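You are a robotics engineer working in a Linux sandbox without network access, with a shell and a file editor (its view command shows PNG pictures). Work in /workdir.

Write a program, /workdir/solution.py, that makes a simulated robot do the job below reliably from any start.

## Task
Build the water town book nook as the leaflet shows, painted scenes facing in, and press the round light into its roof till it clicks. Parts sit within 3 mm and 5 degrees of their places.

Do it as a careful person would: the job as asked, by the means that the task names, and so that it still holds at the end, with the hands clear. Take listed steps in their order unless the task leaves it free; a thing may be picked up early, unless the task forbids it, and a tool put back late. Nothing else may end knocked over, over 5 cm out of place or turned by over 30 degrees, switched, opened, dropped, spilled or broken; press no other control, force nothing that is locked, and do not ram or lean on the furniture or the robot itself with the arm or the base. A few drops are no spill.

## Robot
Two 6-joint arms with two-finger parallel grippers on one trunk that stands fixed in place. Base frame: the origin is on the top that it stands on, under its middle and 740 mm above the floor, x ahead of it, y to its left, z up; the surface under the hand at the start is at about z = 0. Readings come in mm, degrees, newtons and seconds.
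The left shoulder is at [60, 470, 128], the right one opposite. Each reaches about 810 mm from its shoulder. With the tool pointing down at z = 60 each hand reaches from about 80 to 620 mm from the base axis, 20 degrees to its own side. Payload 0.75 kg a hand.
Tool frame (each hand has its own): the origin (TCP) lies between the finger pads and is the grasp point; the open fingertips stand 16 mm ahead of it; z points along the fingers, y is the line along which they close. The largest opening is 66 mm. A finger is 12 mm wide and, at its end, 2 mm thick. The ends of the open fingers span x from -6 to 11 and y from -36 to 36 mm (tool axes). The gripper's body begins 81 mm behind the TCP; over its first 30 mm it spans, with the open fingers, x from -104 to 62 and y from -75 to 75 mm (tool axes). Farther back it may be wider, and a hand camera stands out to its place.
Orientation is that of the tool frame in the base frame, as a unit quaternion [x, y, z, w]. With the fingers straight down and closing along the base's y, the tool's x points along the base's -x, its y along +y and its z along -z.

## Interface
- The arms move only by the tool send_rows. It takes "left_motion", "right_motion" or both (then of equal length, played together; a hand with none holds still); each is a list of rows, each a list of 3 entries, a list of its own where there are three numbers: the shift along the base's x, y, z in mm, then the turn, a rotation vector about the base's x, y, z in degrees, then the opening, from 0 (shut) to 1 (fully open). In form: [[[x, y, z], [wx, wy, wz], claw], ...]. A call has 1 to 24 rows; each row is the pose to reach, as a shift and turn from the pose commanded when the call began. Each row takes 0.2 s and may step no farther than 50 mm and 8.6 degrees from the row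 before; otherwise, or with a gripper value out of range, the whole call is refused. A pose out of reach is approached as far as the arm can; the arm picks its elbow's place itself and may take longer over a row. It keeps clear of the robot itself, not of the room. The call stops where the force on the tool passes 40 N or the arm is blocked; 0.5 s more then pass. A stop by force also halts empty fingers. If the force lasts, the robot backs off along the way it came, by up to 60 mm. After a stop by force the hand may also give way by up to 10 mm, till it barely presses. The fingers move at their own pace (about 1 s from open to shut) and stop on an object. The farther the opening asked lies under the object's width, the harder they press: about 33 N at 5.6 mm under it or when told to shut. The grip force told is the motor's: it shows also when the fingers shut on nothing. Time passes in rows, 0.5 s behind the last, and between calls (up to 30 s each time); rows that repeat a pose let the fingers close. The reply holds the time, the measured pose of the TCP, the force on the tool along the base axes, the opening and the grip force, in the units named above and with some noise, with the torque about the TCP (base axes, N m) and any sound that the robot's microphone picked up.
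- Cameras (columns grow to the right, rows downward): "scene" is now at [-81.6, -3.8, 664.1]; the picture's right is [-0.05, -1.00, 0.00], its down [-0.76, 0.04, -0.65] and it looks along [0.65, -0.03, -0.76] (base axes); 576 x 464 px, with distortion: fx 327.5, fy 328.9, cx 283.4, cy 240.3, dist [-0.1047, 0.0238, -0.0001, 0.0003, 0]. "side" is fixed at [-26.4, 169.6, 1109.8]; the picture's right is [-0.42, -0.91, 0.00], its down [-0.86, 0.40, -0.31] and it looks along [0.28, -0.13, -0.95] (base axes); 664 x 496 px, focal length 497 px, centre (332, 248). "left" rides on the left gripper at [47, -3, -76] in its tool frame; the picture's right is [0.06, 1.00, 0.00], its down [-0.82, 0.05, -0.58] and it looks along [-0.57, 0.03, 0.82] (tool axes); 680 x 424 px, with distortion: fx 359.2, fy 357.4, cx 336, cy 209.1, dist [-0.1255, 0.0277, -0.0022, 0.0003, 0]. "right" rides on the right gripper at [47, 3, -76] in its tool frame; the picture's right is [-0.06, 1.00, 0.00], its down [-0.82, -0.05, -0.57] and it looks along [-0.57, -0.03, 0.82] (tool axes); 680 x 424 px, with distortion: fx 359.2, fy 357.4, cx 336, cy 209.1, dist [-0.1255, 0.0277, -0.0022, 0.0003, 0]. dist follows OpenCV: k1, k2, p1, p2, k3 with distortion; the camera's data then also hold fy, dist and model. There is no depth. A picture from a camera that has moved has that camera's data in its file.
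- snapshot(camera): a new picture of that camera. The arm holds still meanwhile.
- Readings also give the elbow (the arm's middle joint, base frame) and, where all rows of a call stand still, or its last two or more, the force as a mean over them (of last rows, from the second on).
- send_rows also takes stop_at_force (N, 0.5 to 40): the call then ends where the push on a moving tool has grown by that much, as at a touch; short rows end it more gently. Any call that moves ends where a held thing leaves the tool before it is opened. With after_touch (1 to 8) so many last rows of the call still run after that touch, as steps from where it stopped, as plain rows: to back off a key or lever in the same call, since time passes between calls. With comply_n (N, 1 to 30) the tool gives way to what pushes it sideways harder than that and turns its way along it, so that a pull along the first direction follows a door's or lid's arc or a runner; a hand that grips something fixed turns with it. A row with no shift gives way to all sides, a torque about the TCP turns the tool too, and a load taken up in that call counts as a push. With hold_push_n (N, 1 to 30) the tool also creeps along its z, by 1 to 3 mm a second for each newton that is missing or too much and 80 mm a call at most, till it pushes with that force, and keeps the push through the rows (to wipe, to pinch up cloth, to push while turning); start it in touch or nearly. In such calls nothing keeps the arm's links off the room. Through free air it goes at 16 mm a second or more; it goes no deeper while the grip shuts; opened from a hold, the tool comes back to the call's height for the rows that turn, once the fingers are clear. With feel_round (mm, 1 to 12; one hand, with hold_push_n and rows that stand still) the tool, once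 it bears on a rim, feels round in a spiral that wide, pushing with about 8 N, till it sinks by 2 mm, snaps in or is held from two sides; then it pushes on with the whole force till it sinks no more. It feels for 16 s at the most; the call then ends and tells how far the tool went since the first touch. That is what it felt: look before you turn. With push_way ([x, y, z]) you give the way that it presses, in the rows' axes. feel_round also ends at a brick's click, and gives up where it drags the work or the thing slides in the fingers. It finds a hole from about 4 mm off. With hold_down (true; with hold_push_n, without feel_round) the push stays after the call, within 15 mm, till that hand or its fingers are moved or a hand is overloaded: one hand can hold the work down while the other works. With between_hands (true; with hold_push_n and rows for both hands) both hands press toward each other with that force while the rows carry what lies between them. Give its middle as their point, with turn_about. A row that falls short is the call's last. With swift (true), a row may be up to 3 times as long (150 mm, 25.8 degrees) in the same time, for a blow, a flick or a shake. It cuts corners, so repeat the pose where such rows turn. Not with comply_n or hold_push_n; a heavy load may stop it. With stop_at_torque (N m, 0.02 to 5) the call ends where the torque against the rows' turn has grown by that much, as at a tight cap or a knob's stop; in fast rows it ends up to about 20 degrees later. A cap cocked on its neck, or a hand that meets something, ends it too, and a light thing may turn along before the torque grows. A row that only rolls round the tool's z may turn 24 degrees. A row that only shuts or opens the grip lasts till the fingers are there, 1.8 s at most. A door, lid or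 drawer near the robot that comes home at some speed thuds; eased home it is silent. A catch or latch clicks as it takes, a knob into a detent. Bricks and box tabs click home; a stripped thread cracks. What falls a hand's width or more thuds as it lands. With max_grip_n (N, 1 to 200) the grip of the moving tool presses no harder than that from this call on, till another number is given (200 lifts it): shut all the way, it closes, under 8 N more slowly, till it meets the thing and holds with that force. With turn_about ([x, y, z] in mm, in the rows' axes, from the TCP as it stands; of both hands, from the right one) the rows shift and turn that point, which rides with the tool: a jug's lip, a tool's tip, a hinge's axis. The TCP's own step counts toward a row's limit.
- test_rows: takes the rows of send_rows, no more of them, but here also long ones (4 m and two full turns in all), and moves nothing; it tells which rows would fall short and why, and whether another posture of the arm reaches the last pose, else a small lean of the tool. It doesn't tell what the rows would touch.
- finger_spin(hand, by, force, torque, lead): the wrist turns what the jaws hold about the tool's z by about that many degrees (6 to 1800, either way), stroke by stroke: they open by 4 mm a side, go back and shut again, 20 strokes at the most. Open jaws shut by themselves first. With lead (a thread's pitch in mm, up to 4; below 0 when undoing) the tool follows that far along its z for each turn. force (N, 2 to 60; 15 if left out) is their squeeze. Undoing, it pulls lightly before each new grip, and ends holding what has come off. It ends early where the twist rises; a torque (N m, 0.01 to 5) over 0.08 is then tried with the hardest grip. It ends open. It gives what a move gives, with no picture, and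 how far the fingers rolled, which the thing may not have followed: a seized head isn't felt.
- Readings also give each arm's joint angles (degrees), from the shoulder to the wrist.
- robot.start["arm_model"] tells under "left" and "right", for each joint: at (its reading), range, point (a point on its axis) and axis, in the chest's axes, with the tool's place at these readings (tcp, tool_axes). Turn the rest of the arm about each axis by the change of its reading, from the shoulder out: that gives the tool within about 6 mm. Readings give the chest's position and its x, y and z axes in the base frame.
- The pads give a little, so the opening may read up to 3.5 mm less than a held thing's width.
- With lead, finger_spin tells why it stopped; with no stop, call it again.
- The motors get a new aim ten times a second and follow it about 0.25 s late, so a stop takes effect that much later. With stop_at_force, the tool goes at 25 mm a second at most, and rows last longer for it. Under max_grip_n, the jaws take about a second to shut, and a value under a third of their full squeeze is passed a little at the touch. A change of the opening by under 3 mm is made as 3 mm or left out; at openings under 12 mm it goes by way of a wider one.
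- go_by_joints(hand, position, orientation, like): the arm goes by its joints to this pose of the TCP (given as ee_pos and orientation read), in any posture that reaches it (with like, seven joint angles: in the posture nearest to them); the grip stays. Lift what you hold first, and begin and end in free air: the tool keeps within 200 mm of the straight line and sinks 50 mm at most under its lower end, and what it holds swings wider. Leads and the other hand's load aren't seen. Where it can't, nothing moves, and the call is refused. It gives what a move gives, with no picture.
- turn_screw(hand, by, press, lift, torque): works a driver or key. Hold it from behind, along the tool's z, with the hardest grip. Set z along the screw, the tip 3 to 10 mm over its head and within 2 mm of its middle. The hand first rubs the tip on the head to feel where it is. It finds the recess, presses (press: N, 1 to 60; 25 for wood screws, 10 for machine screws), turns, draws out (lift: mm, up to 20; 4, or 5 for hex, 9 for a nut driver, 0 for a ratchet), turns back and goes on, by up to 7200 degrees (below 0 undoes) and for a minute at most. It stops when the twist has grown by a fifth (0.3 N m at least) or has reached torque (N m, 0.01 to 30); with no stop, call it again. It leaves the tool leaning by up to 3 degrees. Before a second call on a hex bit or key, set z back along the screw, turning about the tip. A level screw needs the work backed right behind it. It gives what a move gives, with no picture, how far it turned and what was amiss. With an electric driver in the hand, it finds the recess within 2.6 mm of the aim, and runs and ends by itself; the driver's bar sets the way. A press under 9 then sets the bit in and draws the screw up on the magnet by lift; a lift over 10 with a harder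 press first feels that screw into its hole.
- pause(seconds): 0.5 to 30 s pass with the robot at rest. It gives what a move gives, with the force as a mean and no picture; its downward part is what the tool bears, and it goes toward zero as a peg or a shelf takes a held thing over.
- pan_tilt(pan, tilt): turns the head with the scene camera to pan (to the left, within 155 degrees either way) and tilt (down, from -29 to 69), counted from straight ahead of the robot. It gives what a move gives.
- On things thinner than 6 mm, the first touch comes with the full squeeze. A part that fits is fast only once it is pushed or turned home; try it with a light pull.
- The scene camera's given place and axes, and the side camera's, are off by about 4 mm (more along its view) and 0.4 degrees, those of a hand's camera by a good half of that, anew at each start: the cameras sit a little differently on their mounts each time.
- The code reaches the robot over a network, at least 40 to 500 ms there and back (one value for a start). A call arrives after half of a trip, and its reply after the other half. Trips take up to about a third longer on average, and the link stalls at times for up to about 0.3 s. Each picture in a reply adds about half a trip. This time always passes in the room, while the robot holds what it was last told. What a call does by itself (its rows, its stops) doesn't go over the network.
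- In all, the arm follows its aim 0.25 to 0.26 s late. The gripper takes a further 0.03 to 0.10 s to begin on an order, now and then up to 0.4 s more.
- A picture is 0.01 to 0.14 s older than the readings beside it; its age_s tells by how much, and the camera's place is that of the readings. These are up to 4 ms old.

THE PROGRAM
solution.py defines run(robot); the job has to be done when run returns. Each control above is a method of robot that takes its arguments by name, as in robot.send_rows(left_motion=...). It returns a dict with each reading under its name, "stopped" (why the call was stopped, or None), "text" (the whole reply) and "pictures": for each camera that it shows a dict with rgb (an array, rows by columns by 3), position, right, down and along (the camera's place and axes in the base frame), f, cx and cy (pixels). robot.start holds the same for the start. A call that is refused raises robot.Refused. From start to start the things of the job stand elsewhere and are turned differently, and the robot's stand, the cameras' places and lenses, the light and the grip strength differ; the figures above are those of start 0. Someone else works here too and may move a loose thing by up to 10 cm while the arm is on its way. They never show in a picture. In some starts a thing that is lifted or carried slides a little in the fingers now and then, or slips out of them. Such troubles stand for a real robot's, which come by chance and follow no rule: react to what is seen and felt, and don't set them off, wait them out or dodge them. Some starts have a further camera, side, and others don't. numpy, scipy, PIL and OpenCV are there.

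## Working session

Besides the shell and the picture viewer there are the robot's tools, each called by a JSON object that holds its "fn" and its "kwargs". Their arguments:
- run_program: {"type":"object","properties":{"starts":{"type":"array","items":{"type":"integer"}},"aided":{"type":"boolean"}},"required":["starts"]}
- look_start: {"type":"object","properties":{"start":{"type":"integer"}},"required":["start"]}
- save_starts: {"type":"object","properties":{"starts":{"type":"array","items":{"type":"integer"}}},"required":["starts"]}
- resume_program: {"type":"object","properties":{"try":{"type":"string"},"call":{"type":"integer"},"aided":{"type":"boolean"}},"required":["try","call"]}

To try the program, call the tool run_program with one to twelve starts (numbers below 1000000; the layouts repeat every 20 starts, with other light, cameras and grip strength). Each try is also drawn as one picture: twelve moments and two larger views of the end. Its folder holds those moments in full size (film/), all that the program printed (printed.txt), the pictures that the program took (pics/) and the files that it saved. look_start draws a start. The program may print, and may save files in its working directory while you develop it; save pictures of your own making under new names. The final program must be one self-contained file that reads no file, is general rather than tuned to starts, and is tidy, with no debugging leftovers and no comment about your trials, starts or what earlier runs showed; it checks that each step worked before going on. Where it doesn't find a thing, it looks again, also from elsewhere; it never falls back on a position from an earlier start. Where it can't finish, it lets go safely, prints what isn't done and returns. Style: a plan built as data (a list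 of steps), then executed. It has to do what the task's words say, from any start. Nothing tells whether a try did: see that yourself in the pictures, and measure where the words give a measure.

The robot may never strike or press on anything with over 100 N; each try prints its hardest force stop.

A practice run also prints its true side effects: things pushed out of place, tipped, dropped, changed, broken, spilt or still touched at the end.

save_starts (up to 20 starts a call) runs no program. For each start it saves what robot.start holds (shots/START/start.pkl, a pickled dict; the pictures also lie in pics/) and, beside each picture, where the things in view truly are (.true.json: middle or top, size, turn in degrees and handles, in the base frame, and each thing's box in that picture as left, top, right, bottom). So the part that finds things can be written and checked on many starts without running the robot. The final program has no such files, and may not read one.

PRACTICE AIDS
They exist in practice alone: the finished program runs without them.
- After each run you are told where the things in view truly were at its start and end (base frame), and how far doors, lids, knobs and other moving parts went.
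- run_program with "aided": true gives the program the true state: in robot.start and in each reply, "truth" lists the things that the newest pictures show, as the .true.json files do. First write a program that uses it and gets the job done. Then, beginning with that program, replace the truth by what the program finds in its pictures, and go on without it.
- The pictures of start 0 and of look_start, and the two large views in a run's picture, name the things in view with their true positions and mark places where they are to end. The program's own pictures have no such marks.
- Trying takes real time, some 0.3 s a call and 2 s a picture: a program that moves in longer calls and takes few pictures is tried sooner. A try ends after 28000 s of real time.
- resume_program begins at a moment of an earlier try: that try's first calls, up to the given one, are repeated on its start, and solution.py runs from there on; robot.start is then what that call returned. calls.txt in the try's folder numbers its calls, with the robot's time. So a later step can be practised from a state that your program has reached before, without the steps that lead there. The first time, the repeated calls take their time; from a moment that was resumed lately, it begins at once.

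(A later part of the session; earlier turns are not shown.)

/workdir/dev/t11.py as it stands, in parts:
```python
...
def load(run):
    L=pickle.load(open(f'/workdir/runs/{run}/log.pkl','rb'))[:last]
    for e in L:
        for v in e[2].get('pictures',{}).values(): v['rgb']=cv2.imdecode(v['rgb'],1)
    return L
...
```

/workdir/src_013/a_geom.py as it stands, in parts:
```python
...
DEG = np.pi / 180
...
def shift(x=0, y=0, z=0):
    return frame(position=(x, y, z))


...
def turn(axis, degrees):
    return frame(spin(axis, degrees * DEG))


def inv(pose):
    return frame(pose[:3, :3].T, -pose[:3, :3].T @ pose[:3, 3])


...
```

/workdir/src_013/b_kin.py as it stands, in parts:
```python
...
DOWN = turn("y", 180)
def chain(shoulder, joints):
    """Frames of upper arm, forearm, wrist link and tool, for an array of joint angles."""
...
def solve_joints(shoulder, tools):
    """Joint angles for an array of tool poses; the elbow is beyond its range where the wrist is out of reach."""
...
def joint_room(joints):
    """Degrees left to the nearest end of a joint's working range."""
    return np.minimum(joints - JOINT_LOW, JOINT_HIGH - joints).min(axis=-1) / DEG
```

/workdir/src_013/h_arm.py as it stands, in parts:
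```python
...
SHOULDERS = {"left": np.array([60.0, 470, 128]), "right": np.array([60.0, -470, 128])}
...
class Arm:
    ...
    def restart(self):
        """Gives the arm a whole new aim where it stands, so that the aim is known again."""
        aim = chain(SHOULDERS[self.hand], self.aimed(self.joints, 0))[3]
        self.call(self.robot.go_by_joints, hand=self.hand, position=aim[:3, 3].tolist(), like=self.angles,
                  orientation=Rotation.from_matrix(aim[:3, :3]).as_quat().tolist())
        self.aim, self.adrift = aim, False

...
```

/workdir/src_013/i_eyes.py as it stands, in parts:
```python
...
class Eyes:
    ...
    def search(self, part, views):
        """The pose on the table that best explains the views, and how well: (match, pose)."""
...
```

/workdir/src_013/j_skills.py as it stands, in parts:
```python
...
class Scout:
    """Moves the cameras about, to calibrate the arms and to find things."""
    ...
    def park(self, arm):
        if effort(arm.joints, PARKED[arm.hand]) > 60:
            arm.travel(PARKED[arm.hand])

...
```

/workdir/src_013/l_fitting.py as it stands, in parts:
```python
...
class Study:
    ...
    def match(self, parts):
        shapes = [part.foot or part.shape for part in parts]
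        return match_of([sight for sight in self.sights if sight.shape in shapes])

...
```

```bash
cd /workdir && cat src/b_kin.py src/f_body.py
```

```text
# ------------------------------------------------------------------ the arms' kinematics

UPPER_ARM = np.array([60.0, 0, 300])
FOREARM, HAND_LENGTH = 300.0, 199.7
JOINT_LOW = np.array([-170, -95, 22, -168, 14, -168]) * DEG
JOINT_HIGH = np.array([170, 66, 165, 168, 121, 168]) * DEG
DOWN = turn("y", 180)


def chain(shoulder, joints):
    """Frames of upper arm, forearm, wrist link and tool, for an array of joint angles."""
    q = np.moveaxis(np.asarray(joints), -1, 0)
    upper = spin("z", q[0]) @ spin("y", q[1])
    fore = upper @ spin("y", q[2])
    link = fore @ spin("z", q[3]) @ spin("y", q[4])
    elbow = shoulder + upper @ UPPER_ARM
    wrist = elbow + FOREARM * fore[..., 2]
    tip = wrist + HAND_LENGTH * link[..., 2]
    poses = np.zeros((4,) + q[0].shape + (4, 4))
    poses[..., 3, 3] = 1
    for pose, rotation, position in zip(poses, (upper, fore, link, link @ spin("z", q[5])),
                                        (shoulder, elbow, wrist, tip)):
        pose[..., :3, :3] = rotation
        pose[..., :3, 3] = position
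    return poses


def solve_joints(shoulder, tools):
    """Joint angles for an array of tool poses; the elbow is beyond its range where the wrist is out of reach."""
    wrist = tools[..., :3, 3] - HAND_LENGTH * tools[..., :3, 2] - shoulder
    x, y, z = np.moveaxis(wrist, -1, 0)
    reach, upper = np.linalg.norm(wrist, axis=-1), np.linalg.norm(UPPER_ARM)
    slope = np.arctan2(np.hypot(x, y), z)
    rise = np.arccos(np.clip((upper**2 + reach**2 - FOREARM**2) / (2 * upper * reach), -1, 1))
    fall = np.arccos(np.clip((FOREARM**2 + reach**2 - upper**2) / (2 * FOREARM * reach), -1, 1))
    waist = np.arctan2(y, x)
    lift = slope - rise - np.arctan2(UPPER_ARM[0], UPPER_ARM[2])
    rest = np.swapaxes(spin("z", waist) @ spin("y", slope + fall), -1, -2) @ tools[..., :3, :3]
    return np.stack([waist, lift, slope + fall - lift,
                     np.arctan2(rest[..., 1, 2], rest[..., 0, 2]),
                     np.arccos(np.clip(rest[..., 2, 2], -1, 1)),
                     np.arctan2(rest[..., 2, 1], -rest[..., 2, 0])], axis=-1)


def joint_room(joints):
    """Degrees left to the nearest end of a joint's working range."""
    return np.minimum(joints - JOINT_LOW, JOINT_HIGH - joints).min(axis=-1) / DEG
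# ------------------------------------------------------------------ the robot's body

FULL_OPENING, FINGER_TIP, PAD_MIDDLE = 66, 16, 2.7
FINGER = np.array([(16, -2.4, 7.8, 0, 2), (-60, -23.2, 25.5, 4, 26)])  # z, then from and to in x and y
PALM = Shape([(block((-26, 30), 150, (-113, -81)), "finger"), (block(60, 62, (-215, -113)), "finger"),
              (block((-104, -26), 48, (-138, -92)), "finger"), (block((30, 62), 22, (-100, -64)), "finger")], spacing=50)
FOREARM_SHAPE = Shape([(block(56, 84, (-30, FOREARM + 20)), "finger")], spacing=50)
UPPER_ARM_SHAPE = Shape([(block((-30, 30), 90, (0, 300)), "finger"), (block((-30, 85), 90, (270, 330)), "finger")],
                        spacing=50)
FOOT = Shape([(turned([(105, -128), (105, -105), (70, -55), (70, 25)], 12), "finger")], spacing=50)
MAST = Shape([(turned([(62, 0), (62, 60), (45, 90)], 12, (-10, 0)), "finger"),
              (block((-130, 25), 70, (0, 600)), "finger")], spacing=50)
PALM_BALLS = np.array([(x, y, -97, 22) for x in (-10, 14) for y in (-58, -29, 0, 29, 58)]
                      + [(-82, 0, -112, 34), (-48, 0, -125, 28), (47, 0, -82, 20)]
                      + [(0, 0, z, 42) for z in (-135, -168, -200)], float)
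FOREARM_BALLS = np.array([(0, 0, z, 45) for z in range(0, 280, 45)], float)


@functools.cache
def finger_shape(opening):
    """Both fingers, at an opening in whole millimetres."""
    base = (-81, -23.2, 20, 4, 26)
    shape = Shape([(np.vstack([block((back, front), side * (opening / 2 + np.array([inner, outer])), (z, z))
                               for z, back, front, inner, outer in [*FINGER, base]]), "finger")
                   for side in (-1, 1)], spacing=3)
    shape.sharp[:] = False
    return shape


@functools.cache
def finger_balls(opening):
    """Balls (centre, radius) that fill the fingers, in the tool's frame."""
    balls = []
    for z in (15, 12, 8, 3, -3, -10, -18, -28, -40, -54, -70):
        back, front, inner, outer = (np.interp(z, FINGER[::-1, 0], FINGER[::-1, k]) for k in range(1, 5))
        radius = (outer - inner) / 2
        balls += [(x, side * (opening / 2 + inner + radius), z, radius * 1.1)
                  for x in np.linspace(back + 0.7 * radius, front - 0.7 * radius, 3) for side in (-1, 1)]
    return np.array(balls)


@functools.cache
def cover(shape):
    """Points all over a shape."""
    axes = [np.linspace(-half, half, 1 + 2 * int(np.ceil(half / 14))) for half in shape.half]
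    grid = np.stack(np.meshgrid(*axes), -1).reshape(-1, 3) + shape.middle
    points = np.vstack([shape.points, grid[shape.depths(grid).min(1) < 0.1]])
    points = points[np.argsort(-np.linalg.norm(points - shape.middle, axis=1))]
    return points[np.unique(np.round(points / 9), axis=0, return_index=True)[1]]


def load_balls(shape, hold):
    """Balls that cover a held shape; hold is its pose in the tool's frame."""
    return np.c_[apply(hold, cover(shape)), np.ones(len(cover(shape)))]
```

```bash
cd /workdir && export OMP_NUM_THREADS=1 OPENBLAS_NUM_THREADS=1 && python - <<'E'
import pickle, numpy as np
log=pickle.load(open('runs/013_start218/log.pkl','rb'))
for i in list(range(236,247))+[258,262,263,264,265]:
    n,kw,r,aims=log[i]
    if n=='snapshot': continue
    print(i,n,len(kw.get('left_motion',[])), r.get('left_ee_pos'), r.get('left_joint angles'), r.get('stopped'), np.round(aims['left'][:3,3],1))
print(log[242][2]['text'][:1500])
print(log[244][2]['text'][:700])
E
python - <<'E'
import json
d=json.load(open('/workdir/shots/18/pics/000_scene.true.json')) if False else None
import pickle
s=pickle.load(open('/workdir/shots/18/start.pkl','rb'))
for j in s['arm_model']['left']['joints'] if isinstance(s['arm_model']['left'],dict) and 'joints' in s['arm_model']['left'] else s['arm_model']['left']: print(j)
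E
```

```text
236 send_rows 12 [249.4, 445.7, 61.7] [-34.9, -18.5, 0.0, 155.3, 46.5, 62.3, 47.0] None [255.2 446.7 155.1]
238 send_rows 5 [253.1, 432.8, 43.4] [-30.2, -14.8, 0.0, 157.4, 51.2, 56.2, 44.4] None [249.7 445.9  62. ]
239 pause 0 [253.0, 432.7, 43.3] [-30.2, -14.8, 0.0, 157.4, 51.2, 56.2, 44.4] None [253.6 426.5  36.4]
241 send_rows 10 [253.6, 431.1, 42.0] [-29.7, -14.4, 0.0, 157.6, 51.8, 55.6, 44.2] None [253.6 426.5  36.4]
242 send_rows 9 [253.2, 430.8, 41.8] [-29.6, -14.4, 0.0, 157.6, 51.8, 55.6, 44.2] None [253.8 419.7  24.8]
243 send_rows 12 [253.1, 430.7, 41.7] [-29.6, -14.4, 0.0, 157.7, 51.8, 55.6, 44.2] None [253.2 418.6  23.7]
244 send_rows 12 [251.7, 429.3, 40.9] [-29.4, -14.4, 0.0, 157.9, 51.9, 55.5, 44.1] None [251.5 413.7  15.5]
245 send_rows 11 [251.1, 428.6, 41.1] [-29.3, -14.7, 0.0, 158.1, 52.0, 55.5, 44.1] None [250.3 412.7  14.3]
246 send_rows 3 [250.8, 428.2, 41.0] [-29.2, -14.7, 0.0, 158.1, 52.0, 55.4, 44.1] None [249.3 411.8  13.1]
258 send_rows 10 [228.0, 400.8, 362.4] [-6.5, -38.1, 0.0, 100.7, 27.2, 105.6, 47.8] None [281.3 450.2 326.8]
262 send_rows 24 [142.5, 372.7, 366.0] [-40.7, -54.3, 0.0, 111.7, 52.0, 125.9, 71.3] None [248.5 445.7  61.1]
263 send_rows 8 [163.3, 383.0, 297.9] [-33.5, -56.3, 0.0, 126.1, 44.7, 112.6, 70.6] None [232.  415.6 108.2]
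264 pause 0 [163.3, 383.0, 297.8] [-33.5, -56.3, 0.0, 126.1, 44.7, 112.6, 70.6] None [253.6 426.7  39.3]
clock: 555.4
left_ee_pos: [253.2, 430.8, 41.8]
left_orientation: [0.775, -0.528, 0.294, 0.185]
left_wrist_force: [-0.8, 1.8, 3.7]
left_mean force: [0.38, 1.95, 3.27]
left_torque: [-0.07, 0.09, -0.04]
left_gripper_width: 66.1
left_grip_force: 0.0
left_joint angles: [-29.6, -14.4, 0.0, 157.6, 51.8, 55.6, 44.2]
left_elbow: [45.0, 462.2, 433.0]
right_ee_pos: [327.7, -427.1, 309.5]
right_orientation: [-0.063, 0.977, 0.046, 0.197]
right_wrist_force: [1.4, 0.4, 1.3]
right_mean force: [2.09, 0.27, 1.05]
right_torque: [-0.01, -0.05, 0.05]
right_gripper_width: 30.4
right_grip_force: 0.0
right_joint angles: [6.0, -29.8, 0.0, 105.2, 4.3, 81.6, -1.2]
right_elbow: [-36.9, -480.2, 417.9]
left joints allow a turn about the tool's z of: [0.0, -10.0]
chest position: [0.0, 0.1, 128.0]
chest axes: [[1.0, 0.0, 0.0], [0.0, 1.0, 0.0], [0.0, 0.0, 1.0]]
head pan, tilt: [0.0, 52.0]
clock: 559.6
left_ee_pos: [251.7, 429.3, 40.9]
left_orientation: [0.775, -0.528, 0.293, 0.188]
left_wrist_force: [2.0, 1.9, 0.6]
left_mean force: [2.75, 2.19, 0.22]
left_torque: [-0.05, 0.05, -0.01]
left_gripper_width: 66.1
left_grip_force: 0.1
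left_joint angles: [-29.4, -14.4, 0.0, 157.9, 51.9, 55.5, 44.1]
left_elbow: [45.0, 462.2, 433.0]
right_ee_pos: [327.6, -427.3, 309.4]
right_orientation: [-0.063, 0.977, 0.046, 0.197]
right_wrist_force: [2.3, -0.1, 1.6]
right_mean force: [1.35, 0.68, 0.77]
right_torque: [-0.02, -0.08, 0.02]
right_gripper_width: 30.4
right_grip_force: 0.2
right_joint angles: [6.0, -29.8, 0.0, 105.3, 4.3, 81.6, -1.2]
right_elbow: [-36.9, -480.2, 417.9]
left joints allow 
at
range
point
axis
slides
tcp
tool_axes
```

View /workdir/runs/013_start218/film.png

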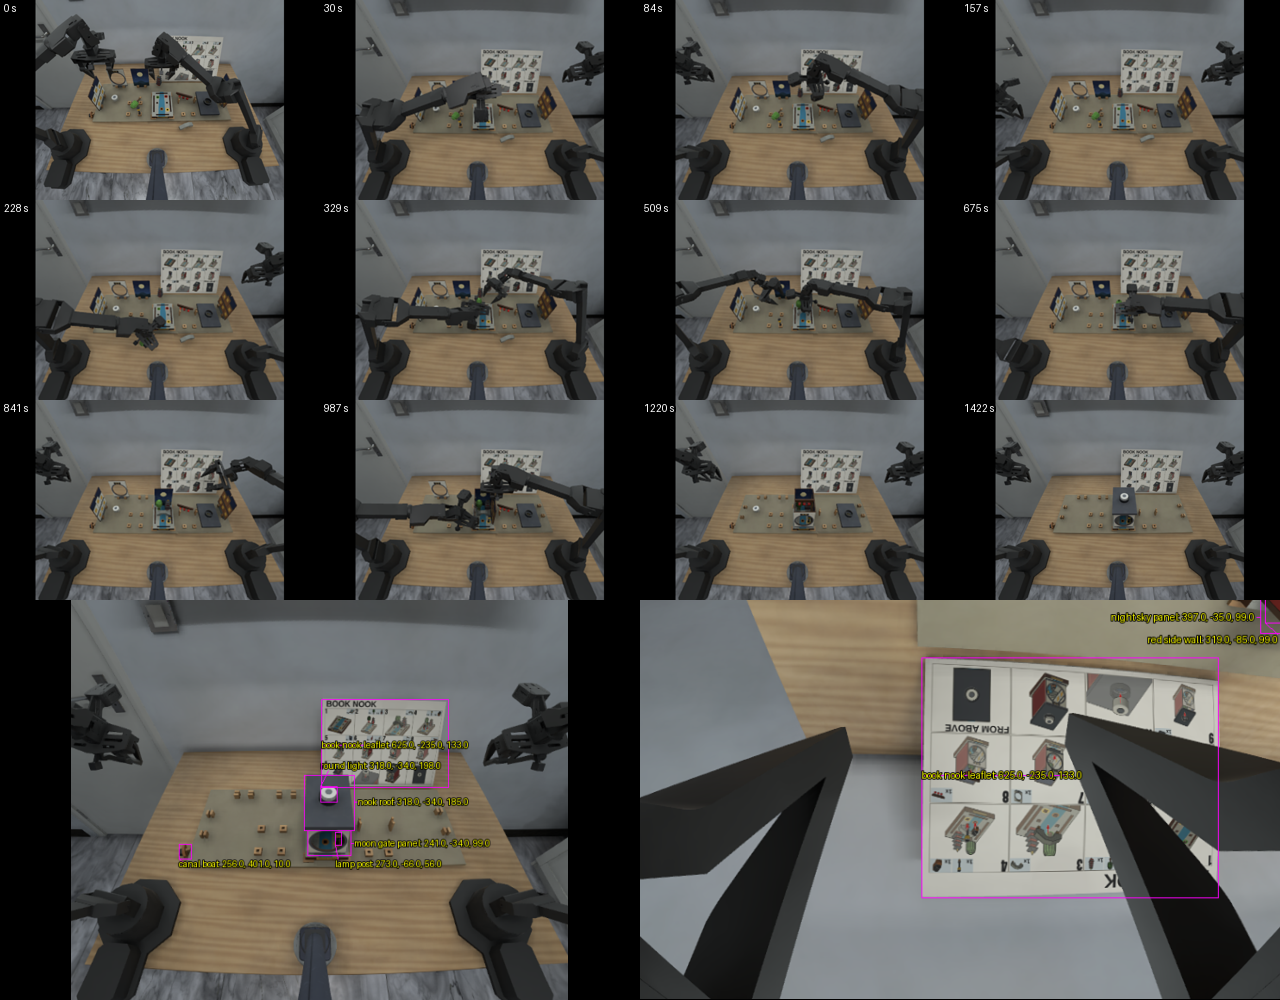

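```bash
cd /workdir && export OMP_NUM_THREADS=1 OPENBLAS_NUM_THREADS=1 && python - <<'E'
import pickle, numpy as np
log=pickle.load(open('runs/013_start218/log.pkl','rb'))
print(log[0][2]['arm_model']['left']['range'])
import re
prev=None
for i in range(234,330):
    n,kw,r,aims=log[i]
    if n=='snapshot': continue
    nxt=next(log[j][3] for j in range(i+1,len(log)))
    extra=[l for l in r['text'].split('\n') if not re.match(r'(clock|left_|right_|chest|head)',l)]
    if 'left_motion' in kw or n=='go_by_joints': print(i,n,len(kw.get('left_motion',[])), r.get('left_ee_pos'), np.round(nxt['left'][:3,3]-r.get('left_ee_pos'),0), [round(a) for a in r.get('left_joint angles')], extra)
E
```

```text
[[-175.0, 175.0], [-104.0, 70.0], [0.0, 0.0], [2.0, 178.0], [-175.0, 175.0], [-105.0, 126.0], [-175.0, 175.0]]
235 send_rows 24 [254.7, 447.1, 153.7] [ 0. -0.  1.] [-31, -32, 0, 142, 37, 80, 56] ["left joints allow a turn about the tool's z of: [230.0, -110.0]"]
236 send_rows 12 [249.4, 445.7, 61.7] [0. 0. 0.] [-35, -18, 0, 155, 46, 62, 47] ["left joints allow a turn about the tool's z of: [20.0, -10.0]"]
238 send_rows 5 [253.1, 432.8, 43.4] [ 0. -6. -7.] [-30, -15, 0, 157, 51, 56, 44] ["left hand out of reach, approached as far as the arm can: row 3 (row 3: the arm would meet the robot's body; short by 9.0 mm and 0.0 degrees)", "left joints allow a turn about the tool's z of: [0.0, -10.0]"]
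241 send_rows 10 [253.6, 431.1, 42.0] [  0. -11. -17.] [-30, -14, 0, 158, 52, 56, 44] ["left hand out of reach, approached as far as the arm can: row 4 (row 4: the arm would meet the robot's body; short by 4.0 mm and 0.0 degrees)", "left joints allow a turn about the tool's z of: [0.0, -10.0]"]
242 send_rows 9 [253.2, 430.8, 41.8] [ -0. -12. -18.] [-30, -14, 0, 158, 52, 56, 44] ["left joints allow a turn about the tool's z of: [0.0, -10.0]"]
243 send_rows 12 [253.1, 430.7, 41.7] [ -2. -17. -26.] [-30, -14, 0, 158, 52, 56, 44] ["left hand out of reach, approached as far as the arm can: row 3 (row 3: the arm would meet the robot's body; short by 3.0 mm and 0.0 degrees)", "left joints allow a turn about the tool's z of: [0.0, -10.0]"]
244 send_rows 12 [251.7, 429.3, 40.9] [ -1. -17. -27.] [-29, -14, 0, 158, 52, 56, 44] ["left joints allow a turn about the tool's z of: [0.0, -10.0]"]
245 send_rows 11 [251.1, 428.6, 41.1] [ -2. -17. -28.] [-29, -15, 0, 158, 52, 56, 44] ["left joints allow a turn about the tool's z of: [0.0, -10.0]"]
246 send_rows 3 [250.8, 428.2, 41.0] [ -2. -16. -28.] [-29, -15, 0, 158, 52, 55, 44] ["left joints allow a turn about the tool's z of: [0.0, -10.0]"]
247 send_rows 3 [250.8, 428.1, 41.0] [ -2. -16. -28.] [-29, -15, 0, 158, 52, 55, 44] ["left joints allow a turn about the tool's z of: [0.0, -10.0]"]
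248 send_rows 3 [250.6, 428.0, 40.9] [ -1. -16. -28.] [-29, -15, 0, 158, 52, 55, 44] ["left joints allow a turn about the tool's z of: [0.0, -10.0]"]
249 send_rows 10 [241.9, 466.2, 104.1] [  1. -11. -25.] [-43, -24, 0, 150, 41, 76, 49] ["left joints allow a turn about the tool's z of: [220.0, -120.0]"]
250 send_rows 12 [272.0, 477.7, 241.9] [ -0. -16. -21.] [-46, -31, 0, 130, 48, 96, 84] ["left joints allow a turn about the tool's z of: [260.0, -90.0]"]
252 send_rows 15 [165.5, 410.3, 342.2] [ -3. -17. -25.] [-42, -50, 0, 114, 43, 122, 53] ["left joints allow a turn about the tool's z of: [220.0, -120.0]"]
254 send_rows 21 [175.2, 424.9, 364.6] [ 182.   52. -199.] [-46, -45, 0, 108, 44, 125, 53] ['left hand out of reach, approached as far as the arm can: row 1 (row 1: joint 5 at its end (1 is at the shoulder); short by 5.0 mm and 0.0 degrees)', "left joints allow a turn about the tool's z of: [220.0, -120.0]"]
257 send_rows 24 [175.7, 425.3, 366.7] [106.  25. -40.] [-47, -45, 0, 107, 45, 126, 53] ['left hand out of reach, approached as far as the arm can: row 1 (row 1: joint 5 at its end (1 is at the shoulder); short by 24.0 mm and 7.0 degrees)', "left joints allow a turn about the tool's z of: [220.0, -120.0]"]
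258 send_rows 10 [228.0, 400.8, 362.4] [108.  23. -39.] [-6, -38, 0, 101, 27, 106, 48] ["left joints allow a turn about the tool's z of: [220.0, -120.0]"]
259 send_rows 24 [159.7, 384.4, 389.2] [  91.   60. -254.] [-40, -49, 0, 106, 53, 126, 76] ['left hand out of reach, approached as far as the arm can: row 7 (row 7: joint 5 at its end (1 is at the shoulder); short by 10.0 mm and 5.0 degrees)', "left joints allow a turn about the tool's z of: [250.0, -90.0]"]
260 send_rows 7 [158.2, 386.5, 318.0] [  90.   59. -257.] [-41, -55, 0, 122, 47, 120, 67] ["left joints allow a turn about the tool's z of: [240.0, -100.0]"]
262 send_rows 24 [142.5, 372.7, 366.0] [  90.   43. -258.] [-41, -54, 0, 112, 52, 126, 71] ['left hand out of reach, approached as far as the arm can: row 2 (row 2: joint 5 at its end (1 is at the shoulder); short by 34.0 mm and 3.0 degrees)', "left joints allow a turn about the tool's z of: [240.0, -100.0]"]
263 send_rows 8 [163.3, 383.0, 297.9] [  90.   44. -259.] [-34, -56, 0, 126, 45, 113, 71] ["left joints allow a turn about the tool's z of: [240.0, -100.0]"]
266 send_rows 24 [137.6, 369.7, 379.2] [161.  64. -65.] [-37, -54, 0, 108, 52, 126, 73] ['left hand out of reach, approached as far as the arm can: row 3 (row 3: joint 5 at its end (1 is at the shoulder); short by 31.0 mm and 3.0 degrees)', "left joints allow a turn about the tool's z of: [250.0, -100.0]"]
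267 send_rows 8 [176.1, 358.9, 388.7] [160.  65. -65.] [7, -44, 0, 99, 30, 107, 80] ["left joints allow a turn about the tool's z of: [250.0, -90.0]"]
268 send_rows 24 [112.0, 332.5, 417.4] [ 141.  112. -301.] [36, -54, 0, 100, 24, 94, 137] ["left hand out of reach, approached as far as the arm can: row 5 (row 5: the arm can't take that pose from this posture; short by 5.0 mm and 2.0 degrees)", "left joints allow a turn about the tool's z of: [330.0, -40.0]"]
269 send_rows 6 [107.0, 332.2, 363.1] [ 141.  112. -301.] [76, -61, 0, 114, -4, 83, 167] ["left joints allow a turn about the tool's z of: [360.0, -10.0]"]
271 send_rows 24 [106.2, 330.4, 363.0] [156.  18. -16.] [87, -60, 0, 114, -11, 84, 175] ['left hand out of reach, approached as far as the arm can: row 1 (row 1: joint 6 at its end (1 is at the shoulder); short by 38.0 mm and 2.0 degrees)', "left joints allow a turn about the tool's z of: [360.0, -10.0]"]
272 send_rows 14 [106.9, 332.0, 362.2] [230.  94. -38.] [76, -60, 0, 114, -4, 84, 166] ["left hand out of reach, approached as far as the arm can: row 1 (row 1: the arm can't take that pose from this posture; short by 14.0 mm and 5.0 degrees)", "left joints allow a turn about the tool's z of: [340.0, -20.0]"]
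273 send_rows 24 [105.3, 330.7, 363.3] [ 106.   11. -112.] [82, -60, 0, 113, -8, 84, 172] ['left hand out of reach, approached as far as the arm can: row 1 (row 1: joint 6 at its end (1 is at the shoulder); short by 16.0 mm and 7.0 degrees)', "left joints allow a turn about the tool's z of: [360.0, -10.0]"]
274 send_rows 24 [106.1, 331.1, 363.8] [ 144.  119. -306.] [82, -60, 0, 113, -8, 84, 172] ["left hand out of reach, approached as far as the arm can: row 1 (row 1: the arm can't take that pose from this posture; short by 21.0 mm and 1.0 degrees)", "left joints allow a turn about the tool's z of: [350.0, -20.0]"]
276 send_rows 24 [105.6, 330.1, 366.9] [156.  17. -20.] [86, -60, 0, 113, -10, 85, 175] ['left hand out of reach, approached as far as the arm can: row 1 (row 1: joint 6 at its end (1 is at the shoulder); short by 44.0 mm and 2.0 degrees)', "left joints allow a turn about the tool's z of: [360.0, -10.0]"]
277 send_rows 14 [106.8, 331.2, 365.9] [230.  94. -42.] [80, -60, 0, 112, -6, 85, 169] ["left hand out of reach, approached as far as the arm can: row 1 (row 1: the arm can't take that pose from this posture; short by 15.0 mm and 5.0 degrees)", "left joints allow a turn about the tool's z of: [340.0, -20.0]"]
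278 send_rows 24 [106.1, 330.1, 367.3] [  70.    2. -106.] [79, -60, 0, 112, -5, 84, 170] ['left hand out of reach, approached as far as the arm can: row 1 (row 1: joint 6 at its end (1 is at the shoulder); short by 14.0 mm and 6.0 degrees)', "left joints allow a turn about the tool's z of: [360.0, -10.0]"]
279 send_rows 22 [105.6, 330.3, 368.3] [ 145.  117. -308.] [80, -60, 0, 112, -6, 84, 170] ["left hand out of reach, approached as far as the arm can: row 1 (row 1: the arm can't take that pose from this posture; short by 20.0 mm and 2.0 degrees)", "left joints allow a turn about the tool's z of: [350.0, -20.0]"]
281 send_rows 24 [103.9, 327.6, 376.1] [159.  19. -28.] [88, -58, 0, 110, -11, 86, 176] ['left hand out of reach, approached as far as the arm can: row 1 (row 1: joint 6 at its end (1 is at the shoulder); short by 32.0 mm and 2.0 degrees)', "left joints allow a turn about the tool's z of: [350.0, 0.0]"]
282 send_rows 14 [105.6, 329.5, 374.8] [231.  96. -51.] [74, -58, 0, 110, -2, 85, 165] ["left hand out of reach, approached as far as the arm can: row 1 (row 1: the arm can't take that pose from this posture; short by 12.0 mm and 5.0 degrees)", "left joints allow a turn about the tool's z of: [340.0, -20.0]"]
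283 send_rows 24 [103.2, 326.8, 377.1] [  76.    3. -108.] [87, -58, 0, 110, -10, 86, 175] ['left hand out of reach, approached as far as the arm can: row 1 (row 1: joint 6 at its end (1 is at the shoulder); short by 15.0 mm and 6.0 degrees)', "left joints allow a turn about the tool's z of: [350.0, 0.0]"]
284 send_rows 22 [105.9, 328.8, 376.9] [ 144.  118. -316.] [74, -58, 0, 110, -2, 85, 166] ["left hand out of reach, approached as far as the arm can: row 1 (row 1: the arm can't take that pose from this posture; short by 19.0 mm and 2.0 degrees)", "left joints allow a turn about the tool's z of: [340.0, -20.0]"]
286 send_rows 24 [102.0, 323.5, 384.9] [  89.   56. -182.] [88, -57, 0, 108, -11, 87, 176] ['left hand out of reach, approached as far as the arm can: row 1 (row 1: joint 6 at its end (1 is at the shoulder); short by 29.0 mm and 1.0 degrees)', "left joints allow a turn about the tool's z of: [350.0, 0.0]"]
287 send_rows 17 [168.4, 376.8, 231.1] [  92.   57. -191.] [-28, -59, 0, 140, 43, 102, 81] ["left joints allow a turn about the tool's z of: [250.0, -90.0]"]
290 send_rows 24 [90.6, 330.2, 404.4] [ 196.  101. -108.] [92, -53, 0, 101, -10, 94, 176] ['left hand out of reach, approached as far as the arm can: row 5 (row 5: joint 6 at its end (1 is at the shoulder); short by 23.0 mm and 1.0 degrees)', "left joints allow a turn about the tool's z of: [350.0, 0.0]"]
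291 send_rows 10 [144.5, 321.3, 432.2] [ 192.  103. -108.] [42, -36, 0, 83, 16, 111, 114] ["left joints allow a turn about the tool's z of: [290.0, -60.0]"]
292 send_rows 24 [81.3, 286.1, 467.2] [ 174.  136. -280.] [89, -37, 0, 78, -5, 103, 175] ['left hand out of reach, approached as far as the arm can: row 4 (row 4: joint 6 at its end (1 is at the shoulder); short by 3.0 mm and 1.0 degrees)', "left joints allow a turn about the tool's z of: [350.0, 0.0]"]
293 send_rows 13 [81.3, 285.3, 468.0] [ 166.  161. -407.] [90, -37, 0, 78, -6, 102, 176] ['left hand out of reach, approached as far as the arm can: row 1 (row 1: joint 6 at its end (1 is at the shoulder); short by 15.0 mm and 3.0 degrees)', "left joints allow a turn about the tool's z of: [350.0, 0.0]"]
295 send_rows 24 [79.1, 282.9, 475.0] [143.   6. -38.] [91, -35, 0, 76, -6, 103, 176] ['left hand out of reach, approached as far as the arm can: row 1 (row 1: joint 6 at its end (1 is at the shoulder); short by 33.0 mm and 1.0 degrees)', "left joints allow a turn about the tool's z of: [350.0, 0.0]"]
296 send_rows 19 [193.3, 417.8, 360.9] [141.   8. -44.] [36, -34, 0, 95, -12, 120, 85] ["left joints allow a turn about the tool's z of: [260.0, -90.0]"]
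297 send_rows 24 [168.7, 418.3, 364.2] [166.   8. -47.] [39, -35, 0, 94, -10, 126, 99] ['left hand out of reach, approached as far as the arm can: row 2 (row 2: joint 5 at its end (1 is at the shoulder); short by 6.0 mm and 2.0 degrees)', "left joints allow a turn about the tool's z of: [270.0, -70.0]"]
298 send_rows 2 [168.0, 418.0, 364.3] [167.   8. -47.] [39, -35, 0, 94, -10, 126, 100] ["left joints allow a turn about the tool's z of: [270.0, -70.0]"]
315 send_rows 24 [167.4, 417.7, 366.4] [  80. -108.   90.] [39, -35, 0, 94, -9, 126, 100] ['left hand out of reach, approached as far as the arm can: row 1 (row 1: joint 5 at its end (1 is at the shoulder); short by 18.0 mm and 7.0 degrees)', "left joints allow a turn about the tool's z of: [270.0, -70.0]"]
316 send_rows 24 [182.9, 390.4, 475.9] [ 154. -203.   56.] [98, -37, 0, 79, -55, 126, 116] ['left hand out of reach, approached as far as the arm can: row 9 (row 9: joint 5 at its end (1 is at the shoulder); short by 7.0 mm and 2.0 degrees)', "left joints allow a turn about the tool's z of: [290.0, -60.0]"]
317 send_rows 20 [152.7, 264.7, 87.2] [ 155. -207.   52.] [90, -11, 0, 137, -29, 70, 96] ["left joints allow a turn about the tool's z of: [270.0, -70.0]"]
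325 send_rows 24 [100.5, 332.0, 74.0] [  58. -136.  122.] [96, -7, 0, 140, -16, 83, 128] ["left hand out of reach, approached as far as the arm can: row 5 (row 5: the arm would meet the robot's body; short by 11.0 mm and 4.0 degrees)", "left joints allow a turn about the tool's z of: [20.0, -40.0]"]
326 send_rows 23 [244.1, 183.3, 32.5] [ 2. -4.  6.] [61, -1, 0, 136, -15, 24, 54] ["left joints allow a turn about the tool's z of: [230.0, -120.0]", 'stops so far: 1, the hardest at 54 N', 'stopped in row 21 (left hand): the force on the tool passed its limit at 54 N (the readings are from after the stop); the commanded pose is now the measured one']
327 send_rows 10 [227.6, 196.0, 78.7] [ 3. -7. 11.] [63, -11, 0, 135, -11, 35, 50] ["left joints allow a turn about the tool's z of: [220.0, -120.0]", 'stops so far: 1, the hardest at 54 N']
328 go_by_joints 0 [227.7, 195.7, 78.9] [ 2. -3.  6.] [63, -11, 0, 135, -11, 35, 50] ['stops so far: 1, the hardest at 54 N']
```

```bash
cd /workdir && export OMP_NUM_THREADS=1 OPENBLAS_NUM_THREADS=1 && python - <<'E'
import pickle, numpy as np, glob, re
from scipy.spatial.transform import Rotation as R
for f in sorted(glob.glob('runs/01[123]_start*/log.pkl')):
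    log=pickle.load(open(f,'rb')); out=[]; worst=(0,0,0); wd=(0,0)
    for i,(n,kw,r,aims) in enumerate(log[:-1]):
        t=r.get('text','')
        if 'out of reach' in t: out.append((i,re.search(r'\(row \d+: (.{25}).*short by (\S+)',t).groups()))
        if n=='send_rows' and not r['stopped'] and log[i+1][3]:
            h='left' if 'left_motion' in kw else 'right'
            a=log[i+1][3][h]; d=np.linalg.norm(a[:3,3]-r[h+'_ee_pos']); ang=np.degrees((R.from_quat(r[h+'_orientation']).inv()*R.from_matrix(a[:3,:3])).magnitude())
            if d>worst[0]: worst=(round(d),i,len(kw[h+'_motion']))
            if ang>wd[0]: wd=(round(ang),i)
    print(f[5:18], len(out), out[:3], worst, wd)
E
cat dev/build.py dev/e2.py dev/e1.py
```

```text
011_start1/lo 0 [] (32, 949, 6) (5, 949)
011_start2/lo 0 [] (31, 300, 8) (4, 720)
011_start5/lo 0 [] (31, 316, 8) (5, 835)
011_start6/lo 0 [] (31, 309, 8) (5, 743)
011_start7/lo 0 [] (30, 364, 3) (5, 751)
011_start8/lo 0 [] (28, 108, 8) (3, 541)
012_start100/ 0 [] (35, 83, 8) (5, 703)
012_start103/ 0 [] (31, 310, 8) (5, 718)
012_start109/ 0 [] (34, 703, 6) (5, 703)
012_start110/ 0 [] (31, 292, 8) (4, 734)
012_start111/ 0 [] (31, 277, 8) (4, 703)
012_start112/ 0 [] (30, 285, 8) (4, 679)
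012_start113/ 0 [] (31, 154, 8) (4, 700)
012_start114/ 0 [] (30, 76, 8) (5, 658)
012_start115/ 0 [] (31, 288, 8) (4, 156)
012_start116/ 0 [] (31, 239, 8) (4, 239)
013_start201/ 0 [] (29, 295, 8) (4, 804)
013_start204/ 0 [] (31, 95, 8) (4, 729)
013_start208/ 0 [] (27, 249, 10) (4, 745)
013_start211/ 0 [] (30, 507, 8) (4, 159)
013_start216/ 0 [] (32, 216, 8) (3, 874)
013_start217/ 0 [] (30, 276, 8) (4, 717)
013_start218/ 30 [(238, ('the arm would meet the ro', '9.0')), (241, ('the arm would meet the ro', '4.0')), (243, ('the arm would meet the ro', '3.0'))] (468, 293, 13) (113, 282)
013_start219/ 0 [] (31, 265, 8) (5, 721)
import sys,glob
def source(files=None):
    return ''.join(open(f).read() for f in sorted(glob.glob('/workdir/src/*.py'))).rstrip('\n')+'\n'
if __name__=='__main__':
    s=source()
    for f in sys.argv[1:]: s+='\n\n'+open('/workdir/dev/'+f+'.py').read()
    open('/workdir/solution.py','w').write(s); compile(s,'solution.py','exec'); print(len(s.split('\n')),'lines')
@recorded
def run(robot):
    b = Builder(robot); robot.note = b.room.arms; TR['b'] = b
    b.survey()
    for step in PLAN:
        save_state(b, step.part)
        if not b.do(step):
            note('FAILED', step.part, loud=True); b.finish()
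            if step.onto or b.room.parts[step.part].clips: break
    b.finish()
@recorded
def run(robot):
    s = Scout(robot); global S; S = s; robot.note = s.room.arms
    for arm in s.arms:
        arm.restart(); print(arm.hand, (solve_joints(SHOULDERS[arm.hand], arm.aim) - arm.read) / DEG)
        s.park(arm)
    s.views = [s.find_plinth()]; print(s.plinth.pose[:3, 3], heading(s.plinth.pose))
    for arm in s.arms:
        s.views += s.calibrate(arm, 6, (260, 400))
        c = arm.calibration; print(arm.hand, c.values[:6] / DEG, c.values[6:12], c.values[12:] / DEG)
        side = np.sign(arm.shoulder[1])
        for target in ((520, 200 * side, 0), (230, 200 * side, 0), (300, 440 * side, 0), (540, 440 * side, 0)):
            try: s.views.append(s.look_over(arm, np.array(target)))
            except Trouble as e: print(target, e)
        s.park(arm)
```

```bash
cd /workdir && export OMP_NUM_THREADS=1 OPENBLAS_NUM_THREADS=1 && cat > dev/e4.py <<'E'
def run(robot):
    import pickle, re
    s = Scout(robot); out = []
    arm = s.room.arms['left']; arm.restart(); s.park(arm)
    rng = np.random.default_rng(1); sh = SHOULDERS['left']; q0 = solve_joints(sh, arm.aim); shown = 0
    while len(out) < 900:
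        w = rng.uniform(-100, 20) * DEG; z = rng.uniform(10, 260) if rng.random() < .6 else rng.uniform(10, 60)
        R = turn('z', rng.uniform(-180, 180)) @ turn('y', rng.uniform(0, 75)) @ DOWN @ turn('z', rng.uniform(-180, 180))
        a, b = [shift(sh[0] + r * np.cos(w), sh[1] + r * np.sin(w), z) @ R for r in (380, 70)]
        qa = solve_joints(sh, a)
        if joint_room(qa) < 3: continue
        poses = list(chain(sh, np.linspace(q0, qa, 9)[1:])[3]) + [b]
        rows = [[(p[:3, 3] - arm.aim[:3, 3]).tolist(), Rotation.from_matrix(p[:3, :3] @ arm.aim[:3, :3].T).as_rotvec(degrees=True).tolist(), 1.0] for p in poses]
        try: t = robot.test_rows(left_motion=rows)['text']
        except robot.Refused as e: t = 'REFUSED ' + str(e)
        if shown < 3: print(t[-500:]); shown += 1
        out.append((a, b, t))
    pickle.dump(out, open('self.pkl', 'wb'))
E
python dev/build.py e4
```

```text
2252 lines
```

{"fn": "run_program", "kwargs": {"starts": [18], "aided": true}}

```text
start 18: the program ran to its end; ended at 78 s after 902 calls; force stops 0; side effects: none; picture: runs/014_start18/film.png
truly, at the start (base frame, mm): red pagoda middle [484.0, -19.0, 59.0], turned -20.0 degrees; willow tree middle [334.0, 125.0, 27.0], turned -124.0 degrees; lamp post middle [255.0, 100.0, 48.0], turned -90.0 degrees; canal boat middle [256.0, 401.0, 10.0], turned -69.0 degrees; arched bridge middle [171.0, -165.0, 23.0], turned -73.0 degrees; night sky panel middle [475.0, 100.0, 91.0], turned -90.0 degrees; moon gate panel middle [475.0, 250.0, 91.0], turned -90.0 degrees; green side wall middle [350.0, 350.0, 91.0], turned -90.0 degrees; red side wall middle [360.0, -420.0, 91.0], turned 90.0 degrees; lantern beam middle [371.0, -176.0, 31.0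], turned 70.0 degrees; nook roof middle [330.0, -325.0, 23.0], turned -90.0 degrees; round light middle [370.0, 269.0, 22.0], turned 105.0 degrees; nook plinth middle [320.0, -35.0, 20.0], turned -90.0 degrees; nook kit board middle [360.0, -35.0, 28.0], turned -90.0 degrees; book nook leaflet middle [625.0, -235.0, 133.0], turned -90.0 degrees
truly, at the end (base frame, mm): red pagoda middle [484.0, -19.0, 59.0], turned -20.0 degrees; willow tree middle [334.0, 125.0, 27.0], turned -124.0 degrees; lamp post middle [255.0, 100.0, 48.0], turned -90.0 degrees; canal boat middle [256.0, 401.0, 10.0], turned -69.0 degrees; arched bridge middle [171.0, -165.0, 23.0], turned -73.0 degrees; night sky panel middle [475.0, 100.0, 91.0], turned -90.0 degrees; moon gate panel middle [475.0, 250.0, 91.0], turned -90.0 degrees; green side wall middle [350.0, 350.0, 91.0], turned -90.0 degrees; red side wall middle [360.0, -420.0, 91.0], turned 90.0 degrees; lantern beam middle [371.0, -176.0, 31.0], turned 70.0 degrees; nook roof middle [330.0, -325.0, 23.0], turned -90.0 degrees; round light middle [370.0, 269.0, 22.0], turned 105.0 degrees; nook plinth middle [320.0, -35.0, 20.0], turned -90.0 degrees; nook kit board middle [360.0, -35.0, 28.0], turned -90.0 degrees; book nook leaflet middle [625.0, -235.0, 133.0], turned -90.0 degrees
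left hand would fall short: row 9 (row 9: the arm would meet the robot's body; short by 147.0 mm and 0.0 degrees; no clear posture reaches the last pose from here)
left hand would fall short: row 9 (row 9: the arm would meet the robot's body; short by 95.0 mm and 0.0 degrees; no clear posture reaches the last pose from here)
left hand would fall short: row 9 (row 9: the arm would meet the robot's body; short by 108.0 mm and 0.0 degrees; no clear posture reaches the last pose from here)
```

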